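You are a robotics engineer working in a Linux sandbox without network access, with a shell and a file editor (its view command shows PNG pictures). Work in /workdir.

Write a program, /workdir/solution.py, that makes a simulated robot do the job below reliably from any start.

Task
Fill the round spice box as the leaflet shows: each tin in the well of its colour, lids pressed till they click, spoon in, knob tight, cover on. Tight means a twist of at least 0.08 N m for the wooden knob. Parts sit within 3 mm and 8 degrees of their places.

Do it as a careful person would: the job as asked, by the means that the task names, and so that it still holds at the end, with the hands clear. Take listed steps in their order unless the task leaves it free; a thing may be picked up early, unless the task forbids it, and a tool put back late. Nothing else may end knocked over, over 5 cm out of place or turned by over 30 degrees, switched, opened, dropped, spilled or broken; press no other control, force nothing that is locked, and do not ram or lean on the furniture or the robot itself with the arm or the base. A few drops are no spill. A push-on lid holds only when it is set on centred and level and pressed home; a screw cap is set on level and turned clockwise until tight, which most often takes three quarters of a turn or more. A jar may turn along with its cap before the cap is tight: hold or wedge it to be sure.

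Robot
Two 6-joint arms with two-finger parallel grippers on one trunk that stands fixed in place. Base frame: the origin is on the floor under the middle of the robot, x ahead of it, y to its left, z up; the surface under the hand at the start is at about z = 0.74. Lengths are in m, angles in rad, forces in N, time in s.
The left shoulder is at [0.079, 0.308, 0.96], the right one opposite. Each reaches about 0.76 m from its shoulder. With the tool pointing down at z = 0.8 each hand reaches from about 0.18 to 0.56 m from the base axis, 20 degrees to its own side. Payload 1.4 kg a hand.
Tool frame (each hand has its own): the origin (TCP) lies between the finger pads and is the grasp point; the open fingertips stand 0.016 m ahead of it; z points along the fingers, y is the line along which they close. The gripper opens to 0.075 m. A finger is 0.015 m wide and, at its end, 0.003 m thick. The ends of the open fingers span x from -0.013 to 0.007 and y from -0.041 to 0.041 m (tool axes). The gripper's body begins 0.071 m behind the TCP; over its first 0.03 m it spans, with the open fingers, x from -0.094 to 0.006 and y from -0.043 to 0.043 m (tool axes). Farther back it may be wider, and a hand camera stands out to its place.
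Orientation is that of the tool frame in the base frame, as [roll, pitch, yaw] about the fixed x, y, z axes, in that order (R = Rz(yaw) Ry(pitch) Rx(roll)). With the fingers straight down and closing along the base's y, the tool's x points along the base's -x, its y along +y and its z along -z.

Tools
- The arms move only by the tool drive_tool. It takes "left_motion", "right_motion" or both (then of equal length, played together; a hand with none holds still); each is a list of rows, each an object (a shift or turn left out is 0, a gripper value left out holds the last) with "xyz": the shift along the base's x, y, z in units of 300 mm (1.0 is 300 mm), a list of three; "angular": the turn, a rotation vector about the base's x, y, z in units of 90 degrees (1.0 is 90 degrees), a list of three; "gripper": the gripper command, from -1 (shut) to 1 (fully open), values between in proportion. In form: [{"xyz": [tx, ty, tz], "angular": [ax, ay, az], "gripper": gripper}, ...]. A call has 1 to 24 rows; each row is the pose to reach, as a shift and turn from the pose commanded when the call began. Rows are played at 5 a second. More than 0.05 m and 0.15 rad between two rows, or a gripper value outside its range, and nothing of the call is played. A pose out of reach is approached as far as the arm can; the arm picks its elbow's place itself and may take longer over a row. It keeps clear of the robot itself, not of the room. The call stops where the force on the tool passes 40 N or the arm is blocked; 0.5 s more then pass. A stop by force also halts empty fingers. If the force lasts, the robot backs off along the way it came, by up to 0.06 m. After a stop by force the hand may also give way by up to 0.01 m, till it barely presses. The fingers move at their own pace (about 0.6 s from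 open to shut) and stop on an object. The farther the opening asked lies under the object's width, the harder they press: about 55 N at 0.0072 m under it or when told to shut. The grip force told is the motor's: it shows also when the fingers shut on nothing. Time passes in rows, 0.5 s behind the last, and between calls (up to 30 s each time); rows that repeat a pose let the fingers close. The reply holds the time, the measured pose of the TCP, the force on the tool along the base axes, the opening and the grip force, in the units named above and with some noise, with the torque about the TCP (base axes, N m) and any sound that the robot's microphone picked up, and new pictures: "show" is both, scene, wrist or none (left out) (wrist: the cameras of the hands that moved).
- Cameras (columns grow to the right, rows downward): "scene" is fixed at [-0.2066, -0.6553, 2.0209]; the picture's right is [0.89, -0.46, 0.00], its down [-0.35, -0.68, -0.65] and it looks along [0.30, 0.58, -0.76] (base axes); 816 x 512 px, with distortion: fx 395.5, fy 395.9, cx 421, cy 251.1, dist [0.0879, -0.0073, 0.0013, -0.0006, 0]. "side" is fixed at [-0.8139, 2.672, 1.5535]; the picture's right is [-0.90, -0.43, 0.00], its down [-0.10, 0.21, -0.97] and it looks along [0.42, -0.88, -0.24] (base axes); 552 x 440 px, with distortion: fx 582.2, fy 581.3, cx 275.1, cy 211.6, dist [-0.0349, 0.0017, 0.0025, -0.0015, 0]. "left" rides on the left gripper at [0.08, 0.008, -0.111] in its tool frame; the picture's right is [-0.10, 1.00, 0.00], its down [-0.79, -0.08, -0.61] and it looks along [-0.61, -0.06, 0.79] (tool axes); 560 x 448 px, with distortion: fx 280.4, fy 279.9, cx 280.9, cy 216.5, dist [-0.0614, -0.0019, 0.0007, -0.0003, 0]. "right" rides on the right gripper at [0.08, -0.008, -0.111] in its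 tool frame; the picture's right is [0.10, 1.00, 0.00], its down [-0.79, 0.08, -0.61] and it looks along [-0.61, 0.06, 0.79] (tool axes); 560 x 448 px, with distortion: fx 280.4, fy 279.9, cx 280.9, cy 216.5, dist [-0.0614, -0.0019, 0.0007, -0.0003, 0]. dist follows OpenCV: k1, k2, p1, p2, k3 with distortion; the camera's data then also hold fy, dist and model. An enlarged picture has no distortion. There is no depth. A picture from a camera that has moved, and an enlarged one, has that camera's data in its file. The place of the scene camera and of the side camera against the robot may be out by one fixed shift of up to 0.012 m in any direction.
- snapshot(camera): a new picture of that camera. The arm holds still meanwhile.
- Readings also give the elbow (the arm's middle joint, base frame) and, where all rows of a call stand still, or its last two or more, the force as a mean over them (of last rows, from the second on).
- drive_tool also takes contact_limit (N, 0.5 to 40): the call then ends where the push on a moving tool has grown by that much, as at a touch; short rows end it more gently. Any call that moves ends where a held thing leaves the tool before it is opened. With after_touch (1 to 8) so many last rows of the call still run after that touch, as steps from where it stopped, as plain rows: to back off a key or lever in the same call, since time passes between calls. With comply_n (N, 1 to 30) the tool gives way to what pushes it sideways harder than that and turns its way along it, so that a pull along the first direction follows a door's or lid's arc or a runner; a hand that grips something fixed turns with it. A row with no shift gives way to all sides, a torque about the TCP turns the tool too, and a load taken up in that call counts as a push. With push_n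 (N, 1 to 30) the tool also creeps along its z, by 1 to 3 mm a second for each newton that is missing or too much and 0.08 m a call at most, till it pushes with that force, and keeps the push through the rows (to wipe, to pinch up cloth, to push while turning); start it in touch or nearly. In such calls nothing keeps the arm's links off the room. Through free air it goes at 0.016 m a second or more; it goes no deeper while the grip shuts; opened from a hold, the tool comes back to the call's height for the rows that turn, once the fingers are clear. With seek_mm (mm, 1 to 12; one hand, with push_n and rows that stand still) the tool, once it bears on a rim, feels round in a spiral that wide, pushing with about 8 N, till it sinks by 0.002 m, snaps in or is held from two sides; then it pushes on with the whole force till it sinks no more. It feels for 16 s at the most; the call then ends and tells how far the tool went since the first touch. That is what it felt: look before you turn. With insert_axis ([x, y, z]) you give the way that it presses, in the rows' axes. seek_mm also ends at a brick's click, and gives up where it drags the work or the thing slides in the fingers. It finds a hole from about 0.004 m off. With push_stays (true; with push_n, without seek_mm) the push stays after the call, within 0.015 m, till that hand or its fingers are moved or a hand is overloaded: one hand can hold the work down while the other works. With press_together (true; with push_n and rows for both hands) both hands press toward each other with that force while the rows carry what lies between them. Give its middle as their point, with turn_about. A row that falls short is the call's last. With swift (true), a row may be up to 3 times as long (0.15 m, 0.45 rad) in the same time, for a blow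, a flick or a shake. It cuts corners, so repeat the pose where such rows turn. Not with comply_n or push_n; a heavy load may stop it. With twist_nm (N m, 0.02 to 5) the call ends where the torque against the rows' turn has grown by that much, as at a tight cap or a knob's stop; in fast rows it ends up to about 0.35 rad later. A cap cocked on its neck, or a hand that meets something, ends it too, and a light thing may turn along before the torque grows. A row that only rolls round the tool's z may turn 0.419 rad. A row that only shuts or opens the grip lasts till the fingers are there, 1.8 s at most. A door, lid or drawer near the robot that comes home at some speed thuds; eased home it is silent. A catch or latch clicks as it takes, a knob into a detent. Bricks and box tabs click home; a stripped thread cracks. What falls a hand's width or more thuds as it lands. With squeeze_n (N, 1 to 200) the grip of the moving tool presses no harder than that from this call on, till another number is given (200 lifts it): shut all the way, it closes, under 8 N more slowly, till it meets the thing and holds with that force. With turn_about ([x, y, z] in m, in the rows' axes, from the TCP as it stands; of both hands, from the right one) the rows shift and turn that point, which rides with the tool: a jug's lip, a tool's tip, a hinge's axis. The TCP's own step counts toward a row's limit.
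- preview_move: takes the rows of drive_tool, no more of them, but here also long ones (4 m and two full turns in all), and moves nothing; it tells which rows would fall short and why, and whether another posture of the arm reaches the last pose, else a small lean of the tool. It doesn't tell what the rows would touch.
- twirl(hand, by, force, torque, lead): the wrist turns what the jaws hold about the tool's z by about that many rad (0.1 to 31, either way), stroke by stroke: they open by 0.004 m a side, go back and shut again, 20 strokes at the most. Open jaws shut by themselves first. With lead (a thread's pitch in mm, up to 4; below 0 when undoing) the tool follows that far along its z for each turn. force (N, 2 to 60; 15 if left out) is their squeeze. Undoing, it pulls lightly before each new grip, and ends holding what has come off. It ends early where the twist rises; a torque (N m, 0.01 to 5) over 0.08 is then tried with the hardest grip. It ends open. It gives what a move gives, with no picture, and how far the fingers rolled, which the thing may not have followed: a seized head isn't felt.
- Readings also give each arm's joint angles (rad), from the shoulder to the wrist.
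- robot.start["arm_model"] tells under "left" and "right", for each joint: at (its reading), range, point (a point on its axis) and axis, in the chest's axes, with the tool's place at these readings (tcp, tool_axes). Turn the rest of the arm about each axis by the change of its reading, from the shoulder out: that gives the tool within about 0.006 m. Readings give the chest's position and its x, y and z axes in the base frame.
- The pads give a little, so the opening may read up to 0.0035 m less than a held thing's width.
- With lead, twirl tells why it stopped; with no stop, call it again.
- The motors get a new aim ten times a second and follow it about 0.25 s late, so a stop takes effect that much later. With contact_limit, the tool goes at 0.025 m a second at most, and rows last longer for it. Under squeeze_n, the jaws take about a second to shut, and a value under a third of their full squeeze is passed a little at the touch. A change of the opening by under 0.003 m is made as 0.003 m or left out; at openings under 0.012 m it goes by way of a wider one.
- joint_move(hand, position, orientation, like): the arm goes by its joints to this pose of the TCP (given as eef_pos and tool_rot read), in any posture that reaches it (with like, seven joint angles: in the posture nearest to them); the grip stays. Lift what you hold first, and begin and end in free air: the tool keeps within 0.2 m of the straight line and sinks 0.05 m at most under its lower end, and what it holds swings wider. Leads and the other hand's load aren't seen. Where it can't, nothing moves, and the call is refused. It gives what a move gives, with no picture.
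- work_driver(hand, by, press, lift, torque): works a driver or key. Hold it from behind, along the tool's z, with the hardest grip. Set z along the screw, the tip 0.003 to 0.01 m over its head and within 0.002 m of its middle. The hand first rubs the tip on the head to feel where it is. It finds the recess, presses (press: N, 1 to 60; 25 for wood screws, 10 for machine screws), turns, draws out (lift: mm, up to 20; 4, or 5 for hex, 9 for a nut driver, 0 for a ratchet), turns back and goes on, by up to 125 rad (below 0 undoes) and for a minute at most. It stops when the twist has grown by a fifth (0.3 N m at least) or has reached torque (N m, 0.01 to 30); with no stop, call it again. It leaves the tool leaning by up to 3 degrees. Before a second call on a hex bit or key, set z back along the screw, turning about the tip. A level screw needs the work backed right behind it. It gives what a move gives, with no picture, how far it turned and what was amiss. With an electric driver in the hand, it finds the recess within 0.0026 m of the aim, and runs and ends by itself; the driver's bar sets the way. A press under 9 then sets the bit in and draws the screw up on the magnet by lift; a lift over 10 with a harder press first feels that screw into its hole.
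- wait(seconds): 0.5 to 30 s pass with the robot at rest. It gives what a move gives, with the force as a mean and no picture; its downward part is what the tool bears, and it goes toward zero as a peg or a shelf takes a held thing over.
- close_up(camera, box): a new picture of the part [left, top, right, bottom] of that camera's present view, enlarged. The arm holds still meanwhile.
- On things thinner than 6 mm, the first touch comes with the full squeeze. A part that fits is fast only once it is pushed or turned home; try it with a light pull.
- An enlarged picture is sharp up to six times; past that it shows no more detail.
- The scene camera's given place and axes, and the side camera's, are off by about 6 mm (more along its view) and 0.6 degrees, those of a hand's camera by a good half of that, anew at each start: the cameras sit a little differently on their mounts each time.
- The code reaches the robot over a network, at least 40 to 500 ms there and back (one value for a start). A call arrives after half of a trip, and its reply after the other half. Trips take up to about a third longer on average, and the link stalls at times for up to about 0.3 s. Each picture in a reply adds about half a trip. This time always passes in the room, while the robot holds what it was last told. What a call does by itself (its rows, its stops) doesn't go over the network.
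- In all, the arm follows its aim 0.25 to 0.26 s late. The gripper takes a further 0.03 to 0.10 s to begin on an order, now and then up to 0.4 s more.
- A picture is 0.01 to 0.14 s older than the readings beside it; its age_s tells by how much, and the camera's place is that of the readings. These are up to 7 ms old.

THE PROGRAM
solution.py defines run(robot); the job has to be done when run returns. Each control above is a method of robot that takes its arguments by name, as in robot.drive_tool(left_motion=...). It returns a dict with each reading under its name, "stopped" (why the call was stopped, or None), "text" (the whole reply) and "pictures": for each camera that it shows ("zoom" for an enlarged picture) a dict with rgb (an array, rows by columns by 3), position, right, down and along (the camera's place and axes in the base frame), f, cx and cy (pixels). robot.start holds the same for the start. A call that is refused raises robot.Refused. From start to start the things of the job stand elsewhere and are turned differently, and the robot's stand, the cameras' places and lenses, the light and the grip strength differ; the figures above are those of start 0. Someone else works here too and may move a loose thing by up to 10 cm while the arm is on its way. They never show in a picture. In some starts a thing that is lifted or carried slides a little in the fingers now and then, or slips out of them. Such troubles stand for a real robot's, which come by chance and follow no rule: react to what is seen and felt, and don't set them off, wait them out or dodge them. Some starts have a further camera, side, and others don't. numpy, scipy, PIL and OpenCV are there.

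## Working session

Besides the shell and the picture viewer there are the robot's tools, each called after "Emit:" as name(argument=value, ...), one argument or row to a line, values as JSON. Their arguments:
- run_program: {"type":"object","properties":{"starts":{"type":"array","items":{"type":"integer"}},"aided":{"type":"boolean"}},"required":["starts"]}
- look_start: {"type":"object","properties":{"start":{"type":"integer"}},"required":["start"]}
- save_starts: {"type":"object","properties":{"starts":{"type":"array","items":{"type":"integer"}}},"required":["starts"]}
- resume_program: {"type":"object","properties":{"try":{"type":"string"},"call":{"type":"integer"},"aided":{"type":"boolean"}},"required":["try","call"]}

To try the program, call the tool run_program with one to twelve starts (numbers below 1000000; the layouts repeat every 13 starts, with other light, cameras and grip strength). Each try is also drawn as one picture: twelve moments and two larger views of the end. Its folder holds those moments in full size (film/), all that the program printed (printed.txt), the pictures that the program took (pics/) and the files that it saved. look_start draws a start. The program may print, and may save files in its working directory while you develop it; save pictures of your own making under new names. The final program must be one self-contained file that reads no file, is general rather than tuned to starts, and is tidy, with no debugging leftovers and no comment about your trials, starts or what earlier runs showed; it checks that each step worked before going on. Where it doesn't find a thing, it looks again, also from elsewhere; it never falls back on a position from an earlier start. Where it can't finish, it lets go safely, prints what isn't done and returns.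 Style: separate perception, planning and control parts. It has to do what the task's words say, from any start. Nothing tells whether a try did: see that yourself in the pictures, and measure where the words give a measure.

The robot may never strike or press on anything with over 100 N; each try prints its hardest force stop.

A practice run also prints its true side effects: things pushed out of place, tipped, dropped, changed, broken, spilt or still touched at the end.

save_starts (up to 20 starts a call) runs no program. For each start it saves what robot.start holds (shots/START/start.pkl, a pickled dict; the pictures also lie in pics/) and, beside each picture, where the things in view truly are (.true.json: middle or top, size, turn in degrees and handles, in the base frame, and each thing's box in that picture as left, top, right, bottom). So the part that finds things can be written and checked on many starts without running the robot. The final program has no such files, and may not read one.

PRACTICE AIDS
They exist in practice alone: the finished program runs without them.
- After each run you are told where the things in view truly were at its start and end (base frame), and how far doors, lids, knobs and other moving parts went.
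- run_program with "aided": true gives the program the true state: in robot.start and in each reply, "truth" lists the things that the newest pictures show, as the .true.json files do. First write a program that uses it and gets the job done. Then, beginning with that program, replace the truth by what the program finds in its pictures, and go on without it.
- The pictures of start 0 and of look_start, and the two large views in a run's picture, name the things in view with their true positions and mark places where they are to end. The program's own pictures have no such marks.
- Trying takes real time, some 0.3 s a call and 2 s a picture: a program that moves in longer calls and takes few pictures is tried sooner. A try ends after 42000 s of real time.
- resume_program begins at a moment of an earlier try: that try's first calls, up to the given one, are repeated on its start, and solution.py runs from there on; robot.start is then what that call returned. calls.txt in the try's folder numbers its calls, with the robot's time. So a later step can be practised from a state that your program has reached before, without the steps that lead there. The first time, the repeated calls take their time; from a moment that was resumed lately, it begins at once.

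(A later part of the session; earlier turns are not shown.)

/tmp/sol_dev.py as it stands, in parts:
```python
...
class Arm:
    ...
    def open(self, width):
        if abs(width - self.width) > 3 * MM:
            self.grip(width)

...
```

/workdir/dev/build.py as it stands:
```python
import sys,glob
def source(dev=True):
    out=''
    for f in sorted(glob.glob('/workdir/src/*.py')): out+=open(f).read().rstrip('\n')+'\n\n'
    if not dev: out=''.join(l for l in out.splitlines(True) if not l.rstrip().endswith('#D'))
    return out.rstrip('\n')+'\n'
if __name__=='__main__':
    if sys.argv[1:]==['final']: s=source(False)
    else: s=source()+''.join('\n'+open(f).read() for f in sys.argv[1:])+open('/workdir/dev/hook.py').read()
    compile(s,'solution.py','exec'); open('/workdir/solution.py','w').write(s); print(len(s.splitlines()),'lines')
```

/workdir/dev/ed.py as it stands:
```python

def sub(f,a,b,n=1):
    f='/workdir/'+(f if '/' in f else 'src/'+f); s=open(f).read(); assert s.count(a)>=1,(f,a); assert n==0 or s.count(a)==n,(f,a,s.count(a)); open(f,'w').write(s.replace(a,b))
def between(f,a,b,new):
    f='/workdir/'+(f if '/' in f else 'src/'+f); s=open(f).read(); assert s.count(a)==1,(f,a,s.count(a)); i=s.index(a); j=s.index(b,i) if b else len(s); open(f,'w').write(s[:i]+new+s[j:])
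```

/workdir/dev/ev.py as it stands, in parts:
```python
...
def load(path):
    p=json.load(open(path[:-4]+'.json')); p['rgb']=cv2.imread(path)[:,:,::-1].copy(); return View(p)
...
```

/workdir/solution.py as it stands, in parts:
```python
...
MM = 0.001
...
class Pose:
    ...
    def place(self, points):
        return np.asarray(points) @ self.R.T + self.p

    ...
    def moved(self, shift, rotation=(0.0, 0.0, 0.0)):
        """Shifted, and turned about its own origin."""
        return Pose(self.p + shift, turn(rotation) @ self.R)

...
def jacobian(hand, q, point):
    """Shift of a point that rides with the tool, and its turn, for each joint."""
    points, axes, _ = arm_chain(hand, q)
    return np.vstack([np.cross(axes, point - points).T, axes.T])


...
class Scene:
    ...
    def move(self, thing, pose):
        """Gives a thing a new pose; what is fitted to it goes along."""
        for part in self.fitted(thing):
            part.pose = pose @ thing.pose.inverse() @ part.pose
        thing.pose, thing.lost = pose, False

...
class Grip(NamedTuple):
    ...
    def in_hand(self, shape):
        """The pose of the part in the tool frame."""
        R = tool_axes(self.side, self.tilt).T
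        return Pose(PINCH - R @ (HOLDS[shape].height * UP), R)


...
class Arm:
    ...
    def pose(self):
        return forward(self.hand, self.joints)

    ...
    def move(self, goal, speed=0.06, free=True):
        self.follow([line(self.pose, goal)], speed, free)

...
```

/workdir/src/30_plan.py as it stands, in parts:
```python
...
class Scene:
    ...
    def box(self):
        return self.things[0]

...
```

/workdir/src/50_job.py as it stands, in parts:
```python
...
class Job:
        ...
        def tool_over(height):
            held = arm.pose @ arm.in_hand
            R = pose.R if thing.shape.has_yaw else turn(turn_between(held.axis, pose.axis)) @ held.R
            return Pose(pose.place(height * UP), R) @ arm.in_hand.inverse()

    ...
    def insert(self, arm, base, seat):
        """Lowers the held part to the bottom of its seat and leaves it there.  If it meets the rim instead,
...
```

```bash
cd /workdir && grep -n "could not be lined up" -B60 -A10 src/50_job.py | sed -n 1,140p; python dev/log.py 046_start204 540 600 held,correct,trouble,jog,follow,stopped 2>&1 | tail -70
```

```text
119-        tool = self.tool_for(arm, thing, spot, arm.in_hand)
120-        self.crew.travel(arm, tool.raised(18 * MM))
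121-        arm.move(tool.raised(-11 * MM), 0.03, free=False)
122-        self.release(arm, REACHING)
123-        if spot.lean > 0:
124-            thing.pose = thing.shape.settled(thing.pose)
125-        arm.move(arm.pose.raised(28 * MM))
126-
127-    # ---- fitting
128-
129-    def sight(self, arm, base, seat, shift):
130-        """Measures the held part and what takes it.  Returns the seat's pose."""
131-        thing, scene = arm.load, self.scene
132-        guess = arm.pose @ arm.in_hand
133-        skins = [pose.place(thing.shape.skin) for pose in (guess, base.pose @ seat)]
134-        view = arm.look_at(np.vstack(skins), 30 * MM)
135-        self.sights.append(view)
136-        scene.move(thing, guess)
137-        held = fit_held(self.sights, thing, scene.without(thing))
138-        note("held", view, thing, held)  #D
139-        if held.match < 0.42:
140-            raise Trouble(f"the {thing} is not seen in the hand")
141-        scene.move(thing, held.pose)
142-        arm.in_hand = arm.pose.inverse() @ held.pose
143-        self.crew.measure(view, base, shift)
144-        return base.pose @ seat
145-
146-    def line_up(self, arm, base, seat):
147-        """Brings the held part just over its seat, and into the seat's mouth.  Returns the tool pose
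148-        that takes it home."""
149-        thing, hold, self.sights = arm.load, HOLDS[arm.load.shape], []
150-        for _ in range(3):
151-            tool = self.tool_for(arm, thing, base.pose @ seat, arm.in_hand, fitting=True)
152-            self.crew.travel(arm, tool.raised(hold.hover), 0.2)
153-            planned = arm.in_hand
154-            pose = self.sight(arm, base, seat, 4 * MM)
155-            if np.linalg.norm(arm.in_hand.p - planned.p) < 4 * MM and arm.in_hand.axis @ planned.axis > 0.995:
156-                break
157-
158-        def tool_over(height):
159-            held = arm.pose @ arm.in_hand
160-            R = pose.R if thing.shape.has_yaw else turn(turn_between(held.axis, pose.axis)) @ held.R
161-            return Pose(pose.place(height * UP), R) @ arm.in_hand.inverse()
162-
163-        for step in range(14):
164-            foot = arm.pose.place(arm.in_hand.p)
165-            gap = pose.local(foot)[2] - hold.depth
166-            tolerance = np.array([0.85 * MM, hold.lean, 6 * DEG]) * (1 + 0.1 * step)
167-            if apart(foot, pose.p) > 8 * MM and gap < hold.hover - hold.depth:
168-                lifted = arm.pose.raised(10 * MM)   # it may rest on something beside the seat
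169-                arm.follow([line(arm.pose, lifted), line(lifted, tool_over(hold.hover + 4 * MM))], 0.04)
170-            elif not MM < gap < 12 * MM:
171-                swing = jacobian(arm.hand, arm.joints, foot)[:3, 1]
172-                arm.move(tool_over(hold.depth).moved(5 * MM * swing / swing[2]), 0.04)
173-            elif arm.correct(tool_over(hold.depth), arm.in_hand.p, tolerance, dipping=True):
174-                arm.heard = ""
175-                arm.dip(gap + min(hold.depth, 7 * MM))
176-                note("dipped", pose.local(arm.pose.place(arm.in_hand.p)) / MM)  #D
177-                return tool_over(0)
178-            pose = self.sight(arm, base, seat, 1.5 * MM)
179:        raise Trouble(f"the {thing} could not be lined up")
180-
181-    def insert(self, arm, base, seat):
182-        """Lowers the held part to the bottom of its seat and leaves it there.  If it meets the rim instead,
183-        that shows how far from the camera it truly is, and it is lined up anew.  The spoon goes halfway
184-        first, since a hard push on the rim would swing it round in the fingers."""
185-        depth = HOLDS[arm.load.shape].depth
186-        for _ in range(4):
187-            home = self.line_up(arm, base, seat)
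188-            entered = arm.load.shape is not SPOON or arm.slide_to(home.raised(depth / 2), 6 * MM)
189-            if entered and arm.slide_to(home.raised(-3 * MM), 15 * MM):
540 follow r [ 0.03  0.12  0.13 -0.11  0.19 -0.5 ] [-1 -1 -1  1  1 -1] [ 0.  -0.2 -1.5]
542 follow r [ 0.05 -0.07  0.56 -0.7   0.11  0.04] [ 1 -1  1 -1  1  1] [-0.5 -0.1 -1.4]
544 follow r [-0.09  0.32 -0.39  0.8   0.1   0.13] [ 1  1  1 -1  1  1] [-1.1 -1.3 -1.7]
544 correct right [ 1.2  1.4  1.7  0.2 -0.7  0.3]
545 jog [ 0.   -0.16  0.   -0.28 -0.28  0.  ] -> [-0.09 -0.21  0.33 -0.68 -0.34  0.02]
545 correct right [ 0.1  0.7  0.7 -0.2 -0.3  0.2]
547 follow r [ 0.17 -0.02  0.7  -0.51  0.17 -0.01] [ 0 -1 -1  1  0  0] [-2.3  0.1 -2.9]
548 follow r [ 0.1  -0.16  1.24 -0.39 -0.27 -0.14] [ 1  1 -1  1  1  1] [-3.3 -0.9 -5.3]
549 held cover m 0.83 n 341 d [ 0.6  0.2 -0.3] lean [ 0.4 -0.1]
550 follow r [ 0.03  0.73 -1.17  1.53  0.41 -0.26] [-1  1  1 -1  1 -1] [-0.9 -2.3 -2.6]
551 held cover m 0.72 n 293 d [-0.3 -0.1 -0.1] lean [-0.9  0.3]
551 correct right [ 2.4  2.7  0.   1.3 -0.8  0. ]
552 jog [ 0.    0.    0.   -0.76  0.    0.25] -> [ 0.04 -0.02  0.73 -1.42 -0.24  0.35]
553 held cover m 0.72 n 296 d [-0.  0. -0.] lean [-0.1  0.1]
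554 follow r [ 0.02  0.44  0.16 -0.23  0.   -0.06] [-1 -1  0  0 -1  0] [-0.6 -0.3 -5. ]
555 held cover m 0.66 n 294 d [0.1 0.1 0. ] lean [0.2 0. ]
556 follow r [-0.03  0.58 -0.04  0.11 -0.1  -0.02] [-1 -1 -1  1 -1  0] [-0.9 -0.9 -5.7]
557 held cover m 0.67 n 286 d [-0.   0.  -0.1] lean [0.3 0.4]
558 follow r [-0.19  0.54  0.04 -0.08  0.12  0.07] [-1 -1 -1 -1  1  0] [ 0.9 -2.2 -5.4]
559 held cover m 0.68 n 288 d [ 0.1 -0.   0.1] lean [0.3 0.1]
560 follow r [ 0.05  0.56 -0.11  0.18 -0.07 -0.13] [ 1 -1 -1 -1  1  0] [-1.3 -0.4 -5.2]
561 held cover m 0.68 n 294 d [-0.   0.1  0. ] lean [0.2 0.1]
562 follow r [-0.15  0.49  0.06 -0.01 -0.04 -0.22] [ 1 -1 -1 -1  1  0] [ 0.3 -1.9 -5.2]
563 held cover m 0.68 n 289 d [-0. -0.  0.] lean [0.1 0.1]
564 follow r [-0.19  0.42  0.02 -0.19  0.02 -0.14] [ 1 -1 -1 -1  1  0] [ 1.4 -1.6 -4. ]
565 held cover m 0.68 n 292 d [-0.  0. -0.] lean [ 0.3 -0.2]
565 correct right [-2.4  1.4  0.   0.4 -0.2  0. ]
566 jog [ 0.    0.    0.    0.16 -0.63  0.  ] -> [-0.05  0.07 -0.09  0.67 -0.59 -0.01]
567 held cover m 0.67 n 285 d [-0.  0. -0.] lean [0.2 0.6]
568 follow r [-0.19  0.31  0.16  0.22 -0.36 -0.06] [ 1 -1  1 -1  1  0] [-0.9 -2.1 -4.4]
569 held cover m 0.65 n 293 d [0. 0. 0.] lean [0.2 0.5]
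570 follow r [-0.23  0.45 -0.05  0.35 -0.45  0.01] [ 1 -1  1 -1  1  0] [-0.7 -2.1 -4.7]
571 held cover m 0.66 n 292 d [-0.  0.  0.] lean [0.3 0.5]
572 follow r [-0.24  0.51 -0.15  0.4  -0.49  0.02] [ 1 -1  1 -1  1  0] [-0.6 -2.  -4.7]
573 held cover m 0.66 n 292 d [-0.  0. -0.] lean [0.3 0.5]
574 follow r [-0.24  0.44 -0.05  0.37 -0.49  0.03] [ 1 -1  1 -1  1  0] [-0.8 -2.1 -4.7]
575 held cover m 0.67 n 293 d [-0.   0.1 -0. ] lean [0.3 0.5]
576 follow r [-0.26  0.46 -0.1   0.38 -0.52  0.02] [ 1 -1  1 -1  1  0] [-0.6 -2.1 -4.6]
577 held cover m 0.66 n 293 d [0. 0. 0.] lean [0.3 0.5]
577 trouble the cover could not be lined up
579 follow r [-0.09 -0.62  0.66  0.24  0.02 -0.01] [ 0 -1 -1  1  0  0] [-1.4 -2.6  1.7]
581 follow r [-0.17  0.19  0.46  0.04 -0.33 -0.07] [ 1 -1 -1 -1  1  1] [-0.9 -2.  -4.8]
582 held cover m 0.77 n 342 d [0.1 0.2 0.1] lean [0.4 0.3]
583 follow r [ 0.04  0.27 -0.02  0.62  0.14  0.3 ] [ 1  1  1 -1  1  1] [-2.2 -1.8 -3.5]
584 held cover m 0.69 n 297 d [ 0.   0.  -0.1] lean [0.1 0.4]
584 correct right [ 1.7  1.7  0.   0.5 -0.7 -0. ]
585 jog [ 0.   0.   0.  -0.5  0.   0. ] -> [-0.14  0.02 -0.14 -0.11 -0.08 -0.08]
586 held cover m 0.70 n 300 d [-0.  0. -0.] lean [0.3 0.3]
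586 correct right [ 0.9  0.8  0.   0.3 -0.6 -0. ]
587 jog [ 0.    0.    0.   -0.25  0.    0.  ] -> [-0.03 -0.03  0.1  -0.18 -0.    0.07]
588 held cover m 0.70 n 302 d [-0. -0.  0.] lean [0.4 0.2]
588 correct right [ 0.8  0.7  0.   0.2 -0.6 -0. ]
589 jog [ 0.    0.    0.   -0.23  0.    0.  ] -> [ 0.07 -0.13  0.25 -0.24  0.04 -0.05]
590 held cover m 0.68 n 305 d [-0.  -0.  -0.1] lean [0.5 0.1]
590 correct right [ 0.6  0.5  0.   0.2 -0.6 -0. ]
591 follow r [-0.08 -0.08 -0.05 -0.39 -0.03  0.05] [0 1 0 0 0 0] [1.9 0.8 1.7]
592 follow r [ 0.04 -0.17 -0.3   0.29 -0.05 -0.01] [ 1 -1  1 -1  1  0] [0.  0.8 3. ]
595 follow r [ 0.09  0.24 -0.87 -0.1  -0.86 -1.27] [ 1  1 -1  1  1  1] [1.  4.4 2.8]
598 follow r [-0.07 -0.1   0.27 -0.59 -0.07 -0.01] [ 0 -1 -1  1  0  0] [1.3 0.6 0.4]
```

```bash
cd /workdir && python - <<'E'
import sys
sys.path.insert(0,'/workdir/dev')
from ed import sub
sub('50_job.py',"""        for step in range(14):
            foot = arm.pose.place(arm.in_hand.p)
""","""        rise = 5 * MM
        for step in range(14):
            foot = arm.pose.place(arm.in_hand.p)
""")
sub('50_job.py',"""                swing = jacobian(arm.hand, arm.joints, foot)[:3, 1]
                arm.move(tool_over(hold.depth).moved(5 * MM * swing / swing[2]), 0.04)
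""","""                rise = min(rise + 1.5 * MM, 10 * MM) if gap <= MM else 5 * MM   # the arm sags under its aim
                swing = jacobian(arm.hand, arm.joints, foot)[:3, 1]
                arm.move(tool_over(hold.depth).moved(rise * swing / swing[2]), 0.04)
""")
E
python dev/build.py final && wc -l solution.py && python -m py_compile solution.py && awk 'length>120' solution.py | wc -l && sed -n 1,40p solution.py
```

```text
2273 lines
2273 solution.py
0
"""Fill the round spice box: tins, lids, spoon, knob, cover.

The file has four parts.  Geometry holds the known shapes of the parts and of the robot.
Perception finds those shapes in the hand cameras' pictures.  Planning chooses hands, grasps
and paths.  Control moves the soft arms, and does and checks each step of the job.
"""
import math
from collections import Counter
from contextlib import suppress
from dataclasses import dataclass
from functools import cache, cached_property, partial
from itertools import islice, product
from typing import NamedTuple

import cv2
import numpy as np
from scipy.ndimage import gaussian_filter1d
from scipy.optimize import least_squares, linear_sum_assignment
from scipy.spatial import ConvexHull
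from scipy.spatial.transform import Rotation

MM = 0.001
DEG = np.pi / 180
UP = np.array([0.0, 0.0, 1.0])


# ======================================================================================
# Geometry
# ======================================================================================

def turn(vector):
    """Rotation matrix of a rotation vector."""
    return cv2.Rodrigues(np.array(vector, float))[0]


def turn_of(matrix):
    """Rotation vector of a rotation matrix."""
    return Rotation.from_matrix(matrix).as_rotvec()
```

Emit:
run_program(
  starts=[218,219,220,221,222,223,224,225],
)

```text
start 218: the program ran to its end; ended at 1073 s after 533 calls; force stops 0; side effects: none; picture: runs/047_start218/film.png
truly, at the start (base frame, m): round spice box middle [0.419, -0.042, 0.755], turned -84.0 degrees; turmeric tin middle [0.408, 0.317, 0.765], turned -90.0 degrees; chili tin middle [0.583, 0.482, 0.761], turned 131.0 degrees; salt tin middle [0.683, 0.271, 0.761], turned -70.0 degrees; mint tin middle [0.222, -0.125, 0.761], turned 143.0 degrees; cumin tin middle [0.325, 0.305, 0.765], turned 123.0 degrees; mustard tin middle [0.408, 0.235, 0.765], turned -90.0 degrees; coriander tin middle [0.479, 0.162, 0.765], turned -18.0 degrees; spice spoon middle [0.372, -0.497, 0.777], turned -92.0 degrees; glazed box cover middle [0.418, -0.364, 0.779], turned -92.0 degrees; clear lid middle [0.455, 0.459, 0.751], turned -72.0 degrees; clear lid middle [0.317, 0.47, 0.751], turned 28.0 degrees; clear lid middle [0.336, 0.165, 0.755], turned 120.0 degrees; clear lid middle [0.208, -0.002, 0.751], turned -77.0 degrees; clear lid middle [0.253, 0.188, 0.755], turned -76.0 degrees; clear lid middle [0.191, -0.218, 0.751], turned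 74.0 degrees
truly, at the end (base frame, m): round spice box middle [0.419, -0.042, 0.755], turned -84.0 degrees; turmeric tin middle [0.419, -0.042, 0.767], turned -135.0 degrees; chili tin middle [0.426, -0.1, 0.767], turned 7.0 degrees; salt tin middle [0.472, -0.065, 0.767], turned -119.0 degrees; mint tin middle [0.466, -0.008, 0.767], turned -121.0 degrees; cumin tin middle [0.412, 0.016, 0.767], turned 69.0 degrees; mustard tin middle [0.365, -0.019, 0.767], turned -75.0 degrees; coriander tin middle [0.372, -0.077, 0.767], turned -141.0 degrees; spice spoon middle [0.344, -0.05, 0.775], turned -84.0 degrees; glazed box cover middle [0.419, -0.043, 0.793], turned -144.0 degrees; clear lid middle [0.426, -0.1, 0.794], turned -146.0 degrees; clear lid middle [0.372, -0.077, 0.794], turned -56.0 degrees; clear lid middle [0.466, -0.008, 0.794], turned 118.0 degrees; clear lid middle [0.419, -0.042, 0.794], turned -151.0 degrees; clear lid middle [0.472, -0.065, 0.794], turned -121.0 degrees; clear lid middle [0.412, 0.016, 0.794], turned -150.0 degrees
The spice box is filled and covered.

start 219: the program ran to its end; ended at 1102 s after 548 calls; force stops 0; side effects: none; picture: runs/047_start219/film.png
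truly, at the start (base frame, m): round spice box middle [0.457, -0.053, 0.755], turned -81.0 degrees; turmeric tin middle [0.458, 0.367, 0.765], turned -90.0 degrees; chili tin middle [0.378, 0.461, 0.761], turned -118.0 degrees; salt tin middle [0.497, 0.445, 0.761], turned 9.0 degrees; mint tin middle [0.701, 0.247, 0.761], turned -121.0 degrees; cumin tin middle [0.536, 0.285, 0.765], turned -90.0 degrees; mustard tin middle [0.458, 0.285, 0.765], turned -90.0 degrees; coriander tin middle [0.378, 0.364, 0.765], turned -161.0 degrees; spice spoon middle [0.414, -0.43, 0.777], turned -94.0 degrees; glazed box cover middle [0.463, -0.298, 0.779], turned -94.0 degrees; clear lid middle [0.383, 0.26, 0.755], turned 3.0 degrees; clear lid middle [0.452, 0.183, 0.755], turned -22.0 degrees; clear lid middle [0.232, 0.386, 0.753], turned -132.0 degrees; clear lid middle [0.342, 0.183, 0.755], turned -99.0 degrees; clear lid middle [0.295, 0.075, 0.751], turned -41.0 degrees; clear lid middle [0.349, -0.436, 0.759], turned 172.0 degrees
truly, at the end (base frame, m): round spice box middle [0.458, -0.053, 0.755], turned -81.0 degrees; turmeric tin middle [0.457, -0.054, 0.767], turned -138.0 degrees; chili tin middle [0.467, -0.11, 0.767], turned 119.0 degrees; salt tin middle [0.511, -0.074, 0.767], turned -52.0 degrees; mint tin middle [0.503, -0.016, 0.767], turned -174.0 degrees; cumin tin middle [0.448, 0.004, 0.767], turned -141.0 degrees; mustard tin middle [0.403, -0.033, 0.767], turned -80.0 degrees; coriander tin middle [0.413, -0.09, 0.767], turned 121.0 degrees; spice spoon middle [0.384, -0.065, 0.775], turned -82.0 degrees; glazed box cover middle [0.458, -0.053, 0.793], turned -170.0 degrees; clear lid middle [0.448, 0.004, 0.794], turned -26.0 degrees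; clear lid middle [0.503, -0.016, 0.794], turned -52.0 degrees; clear lid middle [0.413, -0.09, 0.794], turned -106.0 degrees; clear lid middle [0.511, -0.074, 0.794], turned -135.0 degrees; clear lid middle [0.457, -0.054, 0.794], turned -73.0 degrees; clear lid middle [0.403, -0.033, 0.794], turned -124.0 degrees
The spice box is filled and covered.

start 220: the program ran to its end; ended at 1012 s after 511 calls; force stops 0; side effects: none; picture: runs/047_start220/film.png
truly, at the start (base frame, m): round spice box middle [0.415, -0.099, 0.755], turned -84.0 degrees; turmeric tin middle [0.408, 0.317, 0.765], turned -90.0 degrees; chili tin middle [0.33, 0.317, 0.765], turned -90.0 degrees; salt tin middle [0.486, 0.24, 0.765], turned -74.0 degrees; mint tin middle [0.62, 0.424, 0.761], turned -161.0 degrees; cumin tin middle [0.425, 0.438, 0.761], turned 14.0 degrees; mustard tin middle [0.408, 0.235, 0.765], turned -90.0 degrees; coriander tin middle [0.368, 0.158, 0.765], turned 61.0 degrees; spice spoon middle [0.388, -0.461, 0.777], turned -90.0 degrees; glazed box cover middle [0.427, -0.326, 0.779], turned -90.0 degrees; clear lid middle [0.324, 0.478, 0.751], turned -134.0 degrees; clear lid middle [0.309, 0.047, 0.751], turned 0.0 degrees; clear lid middle [0.239, 0.223, 0.755], turned 80.0 degrees; clear lid middle [0.221, 0.031, 0.751], turned -61.0 degrees; clear lid middle [0.323, 0.234, 0.755], turned -171.0 degrees; clear lid middle [0.331, -0.504, 0.756], turned 112.0 degrees
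truly, at the end (base frame, m): round spice box middle [0.415, -0.099, 0.755], turned -84.0 degrees; turmeric tin middle [0.415, -0.1, 0.767], turned -145.0 degrees; chili tin middle [0.421, -0.157, 0.767], turned -123.0 degrees; salt tin middle [0.468, -0.123, 0.767], turned -107.0 degrees; mint tin middle [0.461, -0.066, 0.767], turned -174.0 degrees; cumin tin middle [0.409, -0.042, 0.767], turned -58.0 degrees; mustard tin middle [0.361, -0.076, 0.767], turned -73.0 degrees; coriander tin middle [0.367, -0.133, 0.767], turned 39.0 degrees; spice spoon middle [0.34, -0.107, 0.775], turned -86.0 degrees; glazed box cover middle [0.415, -0.099, 0.793], turned 180.0 degrees; clear lid middle [0.367, -0.133, 0.794], turned 134.0 degrees; clear lid middle [0.415, -0.1, 0.794], turned -21.0 degrees; clear lid middle [0.409, -0.042, 0.794], turned 37.0 degrees; clear lid middle [0.461, -0.066, 0.794], turned -172.0 degrees; clear lid middle [0.468, -0.123, 0.794], turned 147.0 degrees; clear lid middle [0.421, -0.157, 0.794], turned 167.0 degrees
The spice box is filled and covered.

start 221: the program ran to its end; ended at 1110 s after 557 calls; force stops 0; side effects: none; picture: runs/047_start221/film.png
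truly, at the start (base frame, m): round spice box middle [0.454, -0.008, 0.755], turned -90.0 degrees; turmeric tin middle [0.458, 0.417, 0.765], turned -90.0 degrees; chili tin middle [0.293, 0.616, 0.761], turned -34.0 degrees; salt tin middle [0.438, 0.545, 0.761], turned 90.0 degrees; mint tin middle [0.264, -0.065, 0.761], turned -48.0 degrees; cumin tin middle [0.636, 0.578, 0.761], turned 43.0 degrees; mustard tin middle [0.458, 0.335, 0.765], turned -90.0 degrees; coriander tin middle [0.63, 0.299, 0.761], turned 61.0 degrees; spice spoon middle [0.439, -0.38, 0.777], turned -90.0 degrees; glazed box cover middle [0.479, -0.245, 0.779], turned -90.0 degrees; clear lid middle [0.557, 0.422, 0.755], turned -6.0 degrees; clear lid middle [0.381, 0.143, 0.751], turned 83.0 degrees; clear lid middle [0.381, 0.252, 0.755], turned 54.0 degrees; clear lid middle [0.539, 0.273, 0.755], turned 6.0 degrees; clear lid middle [0.286, 0.241, 0.755], turned -2.0 degrees; clear lid middle [0.37, -0.533, 0.751], turned 69.0 degrees
truly, at the end (base frame, m): round spice box middle [0.454, -0.009, 0.755], turned -90.0 degrees; turmeric tin middle [0.454, -0.009, 0.767], turned -153.0 degrees; chili tin middle [0.454, -0.067, 0.767], turned 167.0 degrees; salt tin middle [0.504, -0.038, 0.767], turned 10.0 degrees; mint tin middle [0.505, 0.02, 0.767], turned -82.0 degrees; cumin tin middle [0.454, 0.049, 0.767], turned -49.0 degrees; mustard tin middle [0.403, 0.02, 0.767], turned -100.0 degrees; coriander tin middle [0.404, -0.038, 0.767], turned 31.0 degrees; spice spoon middle [0.379, -0.009, 0.775], turned -91.0 degrees; glazed box cover middle [0.453, -0.009, 0.793], turned -180.0 degrees; clear lid middle [0.403, 0.02, 0.794], turned -56.0 degrees; clear lid middle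 [0.454, -0.009, 0.794], turned 73.0 degrees; clear lid middle [0.505, 0.02, 0.794], turned 36.0 degrees; clear lid middle [0.504, -0.038, 0.794], turned -32.0 degrees; clear lid middle [0.454, 0.049, 0.794], turned 10.0 degrees; clear lid middle [0.404, -0.038, 0.794], turned 147.0 degrees
The spice box is filled and covered.

start 222: the program ran to its end; ended at 1211 s after 581 calls; force stops 0; side effects: none; picture: runs/047_start222/film.png
truly, at the start (base frame, m): round spice box middle [0.391, -0.058, 0.755], turned -95.0 degrees; turmeric tin middle [0.408, 0.367, 0.765], turned -90.0 degrees; chili tin middle [0.564, 0.211, 0.761], turned 37.0 degrees; salt tin middle [0.31, 0.52, 0.761], turned -6.0 degrees; mint tin middle [0.565, 0.317, 0.761], turned 80.0 degrees; cumin tin middle [0.486, 0.285, 0.765], turned -90.0 degrees; mustard tin middle [0.408, 0.285, 0.765], turned -90.0 degrees; coriander tin middle [0.336, 0.19, 0.765], turned -101.0 degrees; spice spoon middle [0.389, -0.43, 0.777], turned -90.0 degrees; glazed box cover middle [0.429, -0.295, 0.779], turned -90.0 degrees; clear lid middle [0.327, 0.378, 0.755], turned -173.0 degrees; clear lid middle [0.181, 0.298, 0.753], turned 114.0 degrees; clear lid middle [0.238, 0.085, 0.751], turned 5.0 degrees; clear lid middle [0.558, 0.482, 0.751], turned 74.0 degrees; clear lid middle [0.24, 0.182, 0.755], turned 155.0 degrees; clear lid middle [0.26, -0.366, 0.759], turned 12.0 degrees
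truly, at the end (base frame, m): round spice box middle [0.391, -0.058, 0.755], turned -95.0 degrees; turmeric tin middle [0.392, -0.058, 0.767], turned -145.0 degrees; chili tin middle [0.387, -0.116, 0.767], turned -59.0 degrees; salt tin middle [0.439, -0.091, 0.767], turned -102.0 degrees; mint tin middle [0.444, -0.034, 0.767], turned 65.0 degrees; cumin tin middle [0.397, 0.0, 0.767], turned -154.0 degrees; mustard tin middle [0.343, -0.025, 0.767], turned -91.0 degrees; coriander tin middle [0.338, -0.083, 0.767], turned 124.0 degrees; spice spoon middle [0.316, -0.052, 0.775], turned -96.0 degrees; glazed box cover middle [0.391, -0.058, 0.793], turned -92.0 degrees; clear lid middle [0.387, -0.116, 0.794], turned 109.0 degrees; clear lid middle [0.397, 0.0, 0.794], turned 158.0 degrees; clear lid middle [0.392, -0.058, 0.794], turned 38.0 degrees; clear lid middle [0.338, -0.083, 0.794], turned -2.0 degrees; clear lid middle [0.444, -0.034, 0.794], turned 109.0 degrees; clear lid middle [0.439, -0.091, 0.794], turned 58.0 degrees
The spice box is filled and covered.

start 223: the program ran to its end; ended at 1272 s after 646 calls; force stops 0; side effects: none; picture: runs/047_start223/film.png
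truly, at the start (base frame, m): round spice box middle [0.531, -0.094, 0.755], turned -113.0 degrees; turmeric tin middle [0.558, 0.317, 0.765], turned -90.0 degrees; chili tin middle [0.473, 0.249, 0.765], turned 98.0 degrees; salt tin middle [0.601, 0.397, 0.761], turned -24.0 degrees; mint tin middle [0.558, 0.153, 0.765], turned -90.0 degrees; cumin tin middle [0.434, 0.463, 0.761], turned 145.0 degrees; mustard tin middle [0.558, 0.235, 0.765], turned -90.0 degrees; coriander tin middle [0.638, 0.177, 0.765], turned 22.0 degrees; spice spoon middle [0.539, -0.48, 0.777], turned -90.0 degrees; glazed box cover middle [0.579, -0.345, 0.779], turned -90.0 degrees; clear lid middle [0.387, 0.335, 0.755], turned -67.0 degrees; clear lid middle [0.352, -0.124, 0.751], turned -84.0 degrees; clear lid middle [0.351, -0.015, 0.751], turned 26.0 degrees; clear lid middle [0.331, 0.199, 0.753], turned -167.0 degrees; clear lid middle [0.482, 0.158, 0.755], turned 109.0 degrees; clear lid middle [0.364, -0.337, 0.759], turned 130.0 degrees
truly, at the end (base frame, m): round spice box middle [0.531, -0.094, 0.755], turned -112.0 degrees; turmeric tin middle [0.531, -0.094, 0.767], turned -132.0 degrees; chili tin middle [0.509, -0.148, 0.767], turned 63.0 degrees; salt tin middle [0.567, -0.14, 0.767], turned -24.0 degrees; mint tin middle [0.588, -0.087, 0.767], turned -114.0 degrees; cumin tin middle [0.553, -0.04, 0.767], turned 52.0 degrees; mustard tin middle [0.495, -0.048, 0.767], turned -105.0 degrees; coriander tin middle [0.473, -0.102, 0.767], turned -20.0 degrees; spice spoon middle [0.462, -0.065, 0.775], turned -114.0 degrees; glazed box cover middle [0.531, -0.095, 0.793], turned -123.0 degrees; clear lid middle [0.473, -0.102, 0.794], turned -119.0 degrees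; clear lid middle [0.531, -0.094, 0.794], turned -84.0 degrees; clear lid middle [0.588, -0.087, 0.794], turned 15.0 degrees; clear lid middle [0.509, -0.148, 0.794], turned 149.0 degrees; clear lid middle [0.567, -0.14, 0.794], turned 77.0 degrees; clear lid middle [0.553, -0.04, 0.794], turned 166.0 degrees
Trouble: the salt is not where it was.
Trouble: the left arm stopped: stopped in row 12 (left hand): the held thing left the tool; the commanded pose is now the measured one.
The spice box is filled and covered.

start 224: the program ran to its end; ended at 1183 s after 616 calls; force stops 0; side effects: none; picture: runs/047_start224/film.png
truly, at the start (base frame, m): round spice box middle [0.448, -0.088, 0.755], turned -97.0 degrees; turmeric tin middle [0.458, 0.267, 0.765], turned -90.0 degrees; chili tin middle [0.649, 0.243, 0.761], turned 134.0 degrees; salt tin middle [0.522, 0.27, 0.765], turned -177.0 degrees; mint tin middle [0.382, 0.377, 0.761], turned 137.0 degrees; cumin tin middle [0.536, 0.185, 0.765], turned -90.0 degrees; mustard tin middle [0.458, 0.185, 0.765], turned -90.0 degrees; coriander tin middle [0.554, 0.109, 0.765], turned 9.0 degrees; spice spoon middle [0.443, -0.528, 0.777], turned -89.0 degrees; glazed box cover middle [0.481, -0.393, 0.779], turned -89.0 degrees; clear lid middle [0.382, 0.226, 0.755], turned -86.0 degrees; clear lid middle [0.229, 0.284, 0.751], turned -87.0 degrees; clear lid middle [0.511, 0.408, 0.751], turned -138.0 degrees; clear lid middle [0.258, -0.086, 0.751], turned -25.0 degrees; clear lid middle [0.257, 0.015, 0.751], turned -176.0 degrees; clear lid middle [0.259, -0.323, 0.759], turned -33.0 degrees
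truly, at the end (base frame, m): round spice box middle [0.448, -0.088, 0.755], turned -97.0 degrees; turmeric tin middle [0.448, -0.087, 0.767], turned -139.0 degrees; chili tin middle [0.441, -0.146, 0.767], turned 37.0 degrees; salt tin middle [0.495, -0.122, 0.767], turned 127.0 degrees; mint tin middle [0.501, -0.065, 0.767], turned 110.0 degrees; cumin tin middle [0.455, -0.03, 0.767], turned -146.0 degrees; mustard tin middle [0.402, -0.053, 0.767], turned -98.0 degrees; coriander tin middle [0.395, -0.11, 0.767], turned -8.0 degrees; spice spoon middle [0.374, -0.079, 0.775], turned -98.0 degrees; glazed box cover middle [0.448, -0.088, 0.793], turned -159.0 degrees; clear lid middle [0.455, -0.03, 0.794], turned -113.0 degrees; clear lid middle [0.441, -0.146, 0.794], turned -152.0 degrees; clear lid middle [0.395, -0.11, 0.794], turned 165.0 degrees; clear lid middle [0.448, -0.087, 0.794], turned -59.0 degrees; clear lid middle [0.501, -0.065, 0.794], turned 134.0 degrees; clear lid middle [0.495, -0.122, 0.794], turned -56.0 degrees
Trouble: the lid is not where it was.
The spice box is filled and covered.

start 225: the program ran to its end; ended at 1178 s after 530 calls; force stops 0; side effects: none; picture: runs/047_start225/film.png
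truly, at the start (base frame, m): round spice box middle [0.435, 0.022, 0.755], turned -87.0 degrees; turmeric tin middle [0.455, 0.409, 0.765], turned -87.0 degrees; chili tin middle [0.447, 0.248, 0.765], turned 167.0 degrees; salt tin middle [0.373, 0.335, 0.765], turned -103.0 degrees; mint tin middle [0.551, 0.265, 0.765], turned -96.0 degrees; cumin tin middle [0.537, 0.331, 0.765], turned -87.0 degrees; mustard tin middle [0.459, 0.327, 0.765], turned -87.0 degrees; coriander tin middle [0.407, 0.56, 0.761], turned 117.0 degrees; spice spoon middle [0.432, -0.364, 0.777], turned -91.0 degrees; glazed box cover middle [0.474, -0.229, 0.779], turned -91.0 degrees; clear lid middle [0.63, 0.46, 0.751], turned 1.0 degrees; clear lid middle [0.271, -0.015, 0.751], turned 24.0 degrees; clear lid middle [0.543, 0.4, 0.755], turned -73.0 degrees; clear lid middle [0.232, 0.323, 0.753], turned 29.0 degrees; clear lid middle [0.281, 0.094, 0.751], turned 75.0 degrees; clear lid middle [0.265, -0.16, 0.759], turned 179.0 degrees
truly, at the end (base frame, m): round spice box middle [0.435, 0.022, 0.755], turned -87.0 degrees; turmeric tin middle [0.434, 0.023, 0.767], turned -139.0 degrees; chili tin middle [0.437, -0.036, 0.767], turned 65.0 degrees; salt tin middle [0.486, -0.004, 0.767], turned -151.0 degrees; mint tin middle [0.483, 0.053, 0.767], turned -86.0 degrees; cumin tin middle [0.431, 0.08, 0.767], turned -147.0 degrees; mustard tin middle [0.383, 0.049, 0.767], turned -87.0 degrees; coriander tin middle [0.386, -0.009, 0.767], turned -66.0 degrees; spice spoon middle [0.36, 0.018, 0.775], turned -86.0 degrees; glazed box cover middle [0.434, 0.022, 0.793], turned -175.0 degrees; clear lid middle [0.383, 0.049, 0.794], turned -49.0 degrees; clear lid middle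 [0.434, 0.023, 0.794], turned 2.0 degrees; clear lid middle [0.437, -0.036, 0.794], turned -125.0 degrees; clear lid middle [0.431, 0.08, 0.794], turned -80.0 degrees; clear lid middle [0.483, 0.053, 0.794], turned 95.0 degrees; clear lid middle [0.486, -0.004, 0.794], turned 139.0 degrees
The spice box is filled and covered.
```

```bash
cd /workdir && ls runs/047_start218 runs/047_start218/film | head -40; cat runs/047_start218/printed.txt | head; ls dev; tail -5 runs/047_start218/calls.txt
```

```text
runs/047_start218:
calls.txt
film
film.png
pics
printed.txt
solution.py

runs/047_start218/film:
00_0s.png
01_44s.png
02_87s.png
03_133s.png
04_195s.png
05_278s.png
06_346s.png
07_480s.png
08_662s.png
09_816s.png
10_956s.png
11_1073s.png
The spice box is filled and covered.
aimlog.py
base.py
bind.py
bowl.py
bowl2.py
boxfit.py
build.py
cal.py
calpics.py
cases.py
chain.py
cover.py
dbg.py
ed.py
ends.py
ev.py
events.py
filled.py
final_a.py
fing.py
fric.py
hook.py
kin.py
knobpics.py
leaf.py
leaflets.pkl
lib.py
log.py
map.py
meas.py
mont.py
openend.py
pics.py
plans.py
plant.pkl
plant.py
play.py
refine.py
reid.py
replan.py
robust.py
spoonfit.py
spoonfit2.py
spoonre.py
spoonridge.py
spoons.py
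stats.py
steep.py
stiff.py
t1.py
tumble.py
vis.py
x_body.py
x_cover.py
x_dither.py
x_drop.py
x_end.py
x_job.py
x_knob.py
x_over.py
x_rest.py
x_spoon.py
x_spoon2.py
x_survey.py
529 1064.2 s close_up
530 1066.0 s drive_tool
531 1068.2 s drive_tool
532 1069.2 s joint_move
533 1072.9 s drive_tool
```

View /workdir/runs/047_start223/film.png

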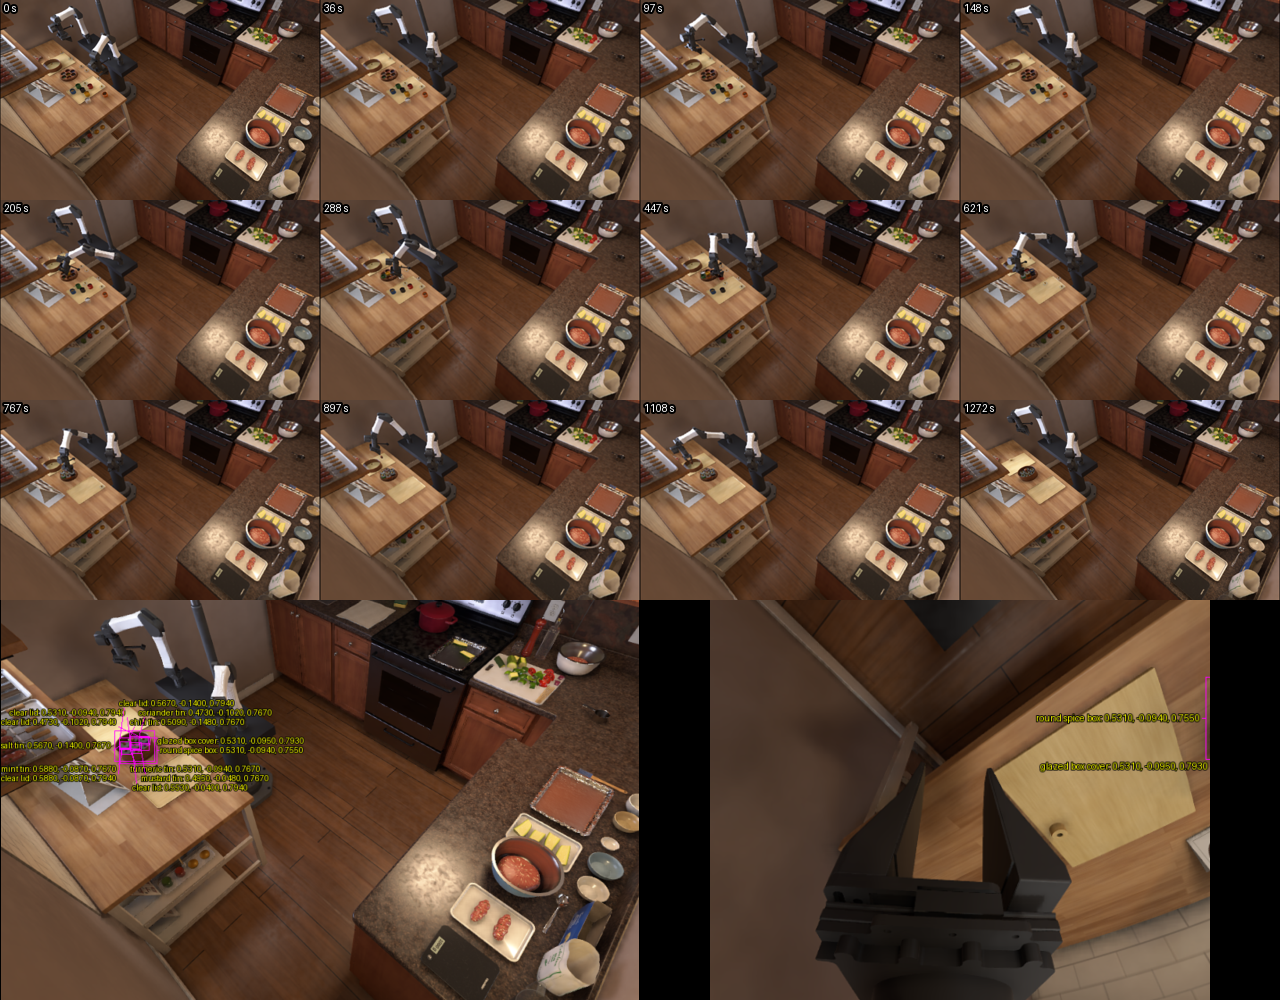

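```bash
cd /workdir && cat dev/ends.py; ls runs/047_start218/pics | tail -6
```

```text
import sys; sys.path.insert(0,'/workdir/dev')
from vis import *
np.set_printoptions(precision=1,suppress=True,linewidth=220)
out=[]
for run in sorted(os.listdir('runs')):
    if run<'027' or not os.path.exists(f'runs/{run}/notes.pkl') or not glob.glob(f'runs/{run}/pics/0[1-9]*.png'): continue
    for n in notes(run):
        d=n[6] if n[1]=='discover' else dict(n[4],shape=n[3]['shape']) if n[1]=='inspect' and n[4]['match']>0.62 else None
        if d and d['shape']=='tin' and P(d).lean>60*DEG:
            try: v=view(run,n[2])
            except Exception: continue
            pose=P(d)
            eye, flipped = pose.local(v.pose.p) - TIN.height / 2 * UP, pose @ Pose(TIN.height * UP, DOWN)
            facing = pose if eye[2] > 0 else flipped
            end = facing.place(disc(20 * MM, MM, TIN.height)); shown=v.shows(end)
            if abs(eye[2]) < 0.35 * np.linalg.norm(eye) or shown.mean() < 0.7: continue
            sl=np.sqrt(v.probe(np.hypot(*v.slopes), end[None, shown]))
            g=grid((-.032,-.032),(.032,.032),0.0005,TIN.height)
            px=v.pixels(facing.place(g)).reshape(128,128,2)
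            out.append(dict(run=run,call=n[0],ratio=np.percentile(sl,95)/v.grain,im=sample(bgr(v),px),tone=sample(v.tone,px),grain=v.grain,scale=v.scale(pose.p),cos=abs(eye[2])/np.linalg.norm(eye),facing=facing,view=n[2]))
out.sort(key=lambda o:o['ratio']); pickle.dump(out,open('/tmp/ends.pkl','wb')); print(len(out))
mont([label(label(o['im'].copy(),'%d: %.1f'%(i,o['ratio'])),'%.1f'%(o['scale']/1000),124) for i,o in enumerate(out)],13,'v/a.png',None)
572_zoom.json
572_zoom.png
574_zoom.json
574_zoom.png
584_zoom.json
584_zoom.png
```

```bash
cd /workdir && cat > dev/verify.py <<'E'
"""For each run: the last close view of the uncovered box, and the last two of the covered box."""
import sys, glob, json, os, cv2, numpy as np
tiles=[]
def fit(im,s=320):
    k=s/max(im.shape[:2]); im=cv2.resize(im,None,fx=k,fy=k,interpolation=cv2.INTER_AREA)
    out=np.zeros((s,s,3),np.uint8); out[:im.shape[0],:im.shape[1]]=im[:s,:s]; return out
for run in sys.argv[1:]:
    pics=sorted(glob.glob(f'runs/{run}/pics/*_zoom.png'))
    print(run,len(pics)); 
    for p in pics[-3:]: print(p, json.load(open(p[:-4]+'.json')))
    break
E
python dev/verify.py 047_start218; grep -n "def " src/50_job.py
```

```text
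047_start218 123
runs/047_start218/pics/572_zoom.png {'position': [0.3335, -0.1083, 0.9933], 'right': [-0.5942, 0.8014, 0.069], 'down': [0.5015, 0.3021, 0.8107], 'along': [0.6288, 0.5163, -0.5814], 'f': 311.7, 'cx': 278.6, 'cy': 270.4, 'age_s': 0.104}
runs/047_start218/pics/574_zoom.png {'position': [0.3366, -0.1081, 0.9446], 'right': [-0.5996, 0.7981, 0.0595], 'down': [0.4925, 0.3094, 0.8134], 'along': [0.6308, 0.517, -0.5786], 'f': 305.4, 'cx': 278.6, 'cy': 265.9, 'age_s': 0.103}
runs/047_start218/pics/584_zoom.png {'position': [0.3298, -0.1017, 0.9621], 'right': [-0.5273, 0.847, 0.0675], 'down': [0.5298, 0.2656, 0.8055], 'along': [0.6643, 0.4606, -0.5888], 'f': 324.0, 'cx': 280.9, 'cy': 279.4, 'age_s': 0.098}
10:    def __init__(self, robot):
20:    def find(self, shape, name=None):
22:        def known():
33:    def fetch(self, thing, seat):
57:    def draw_nearer(self, lid):
72:    def tool_for(self, arm, thing, pose, in_hand, fitting=False, near=None):
80:    def reach(self, arm, thing, in_hand):
96:    def close_on(self, arm, thing, effort=1.0):
110:    def release(self, arm, play):
117:    def set_down(self, arm, spot):
129:    def sight(self, arm, base, seat, shift):
146:    def line_up(self, arm, base, seat):
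158:        def tool_over(height):
183:    def insert(self, arm, base, seat):
203:    def leave_in(self, arm, base, seat):
222:    def press(self, arm, forces):
230:    def screw(self, arm, cover, angle, force, parts):
242:    def wind_back(self, arm, knob, cover, grip):
265:    def look_round(self):
269:    def put_tin(self, well):
274:    def put_lid(self, well):
284:    def put_spoon(self):
294:    def put_knob(self):
331:    def put_cover(self):
341:    def put_down(self, arm):
344:    def put_aside(self, arm):
352:    def recover(self, stow):
372:    def attempt(self, step):
393:    def stages(self):
400:    def work(self, stages):
409:    def clear_hands(self):
420:def run(robot):
```

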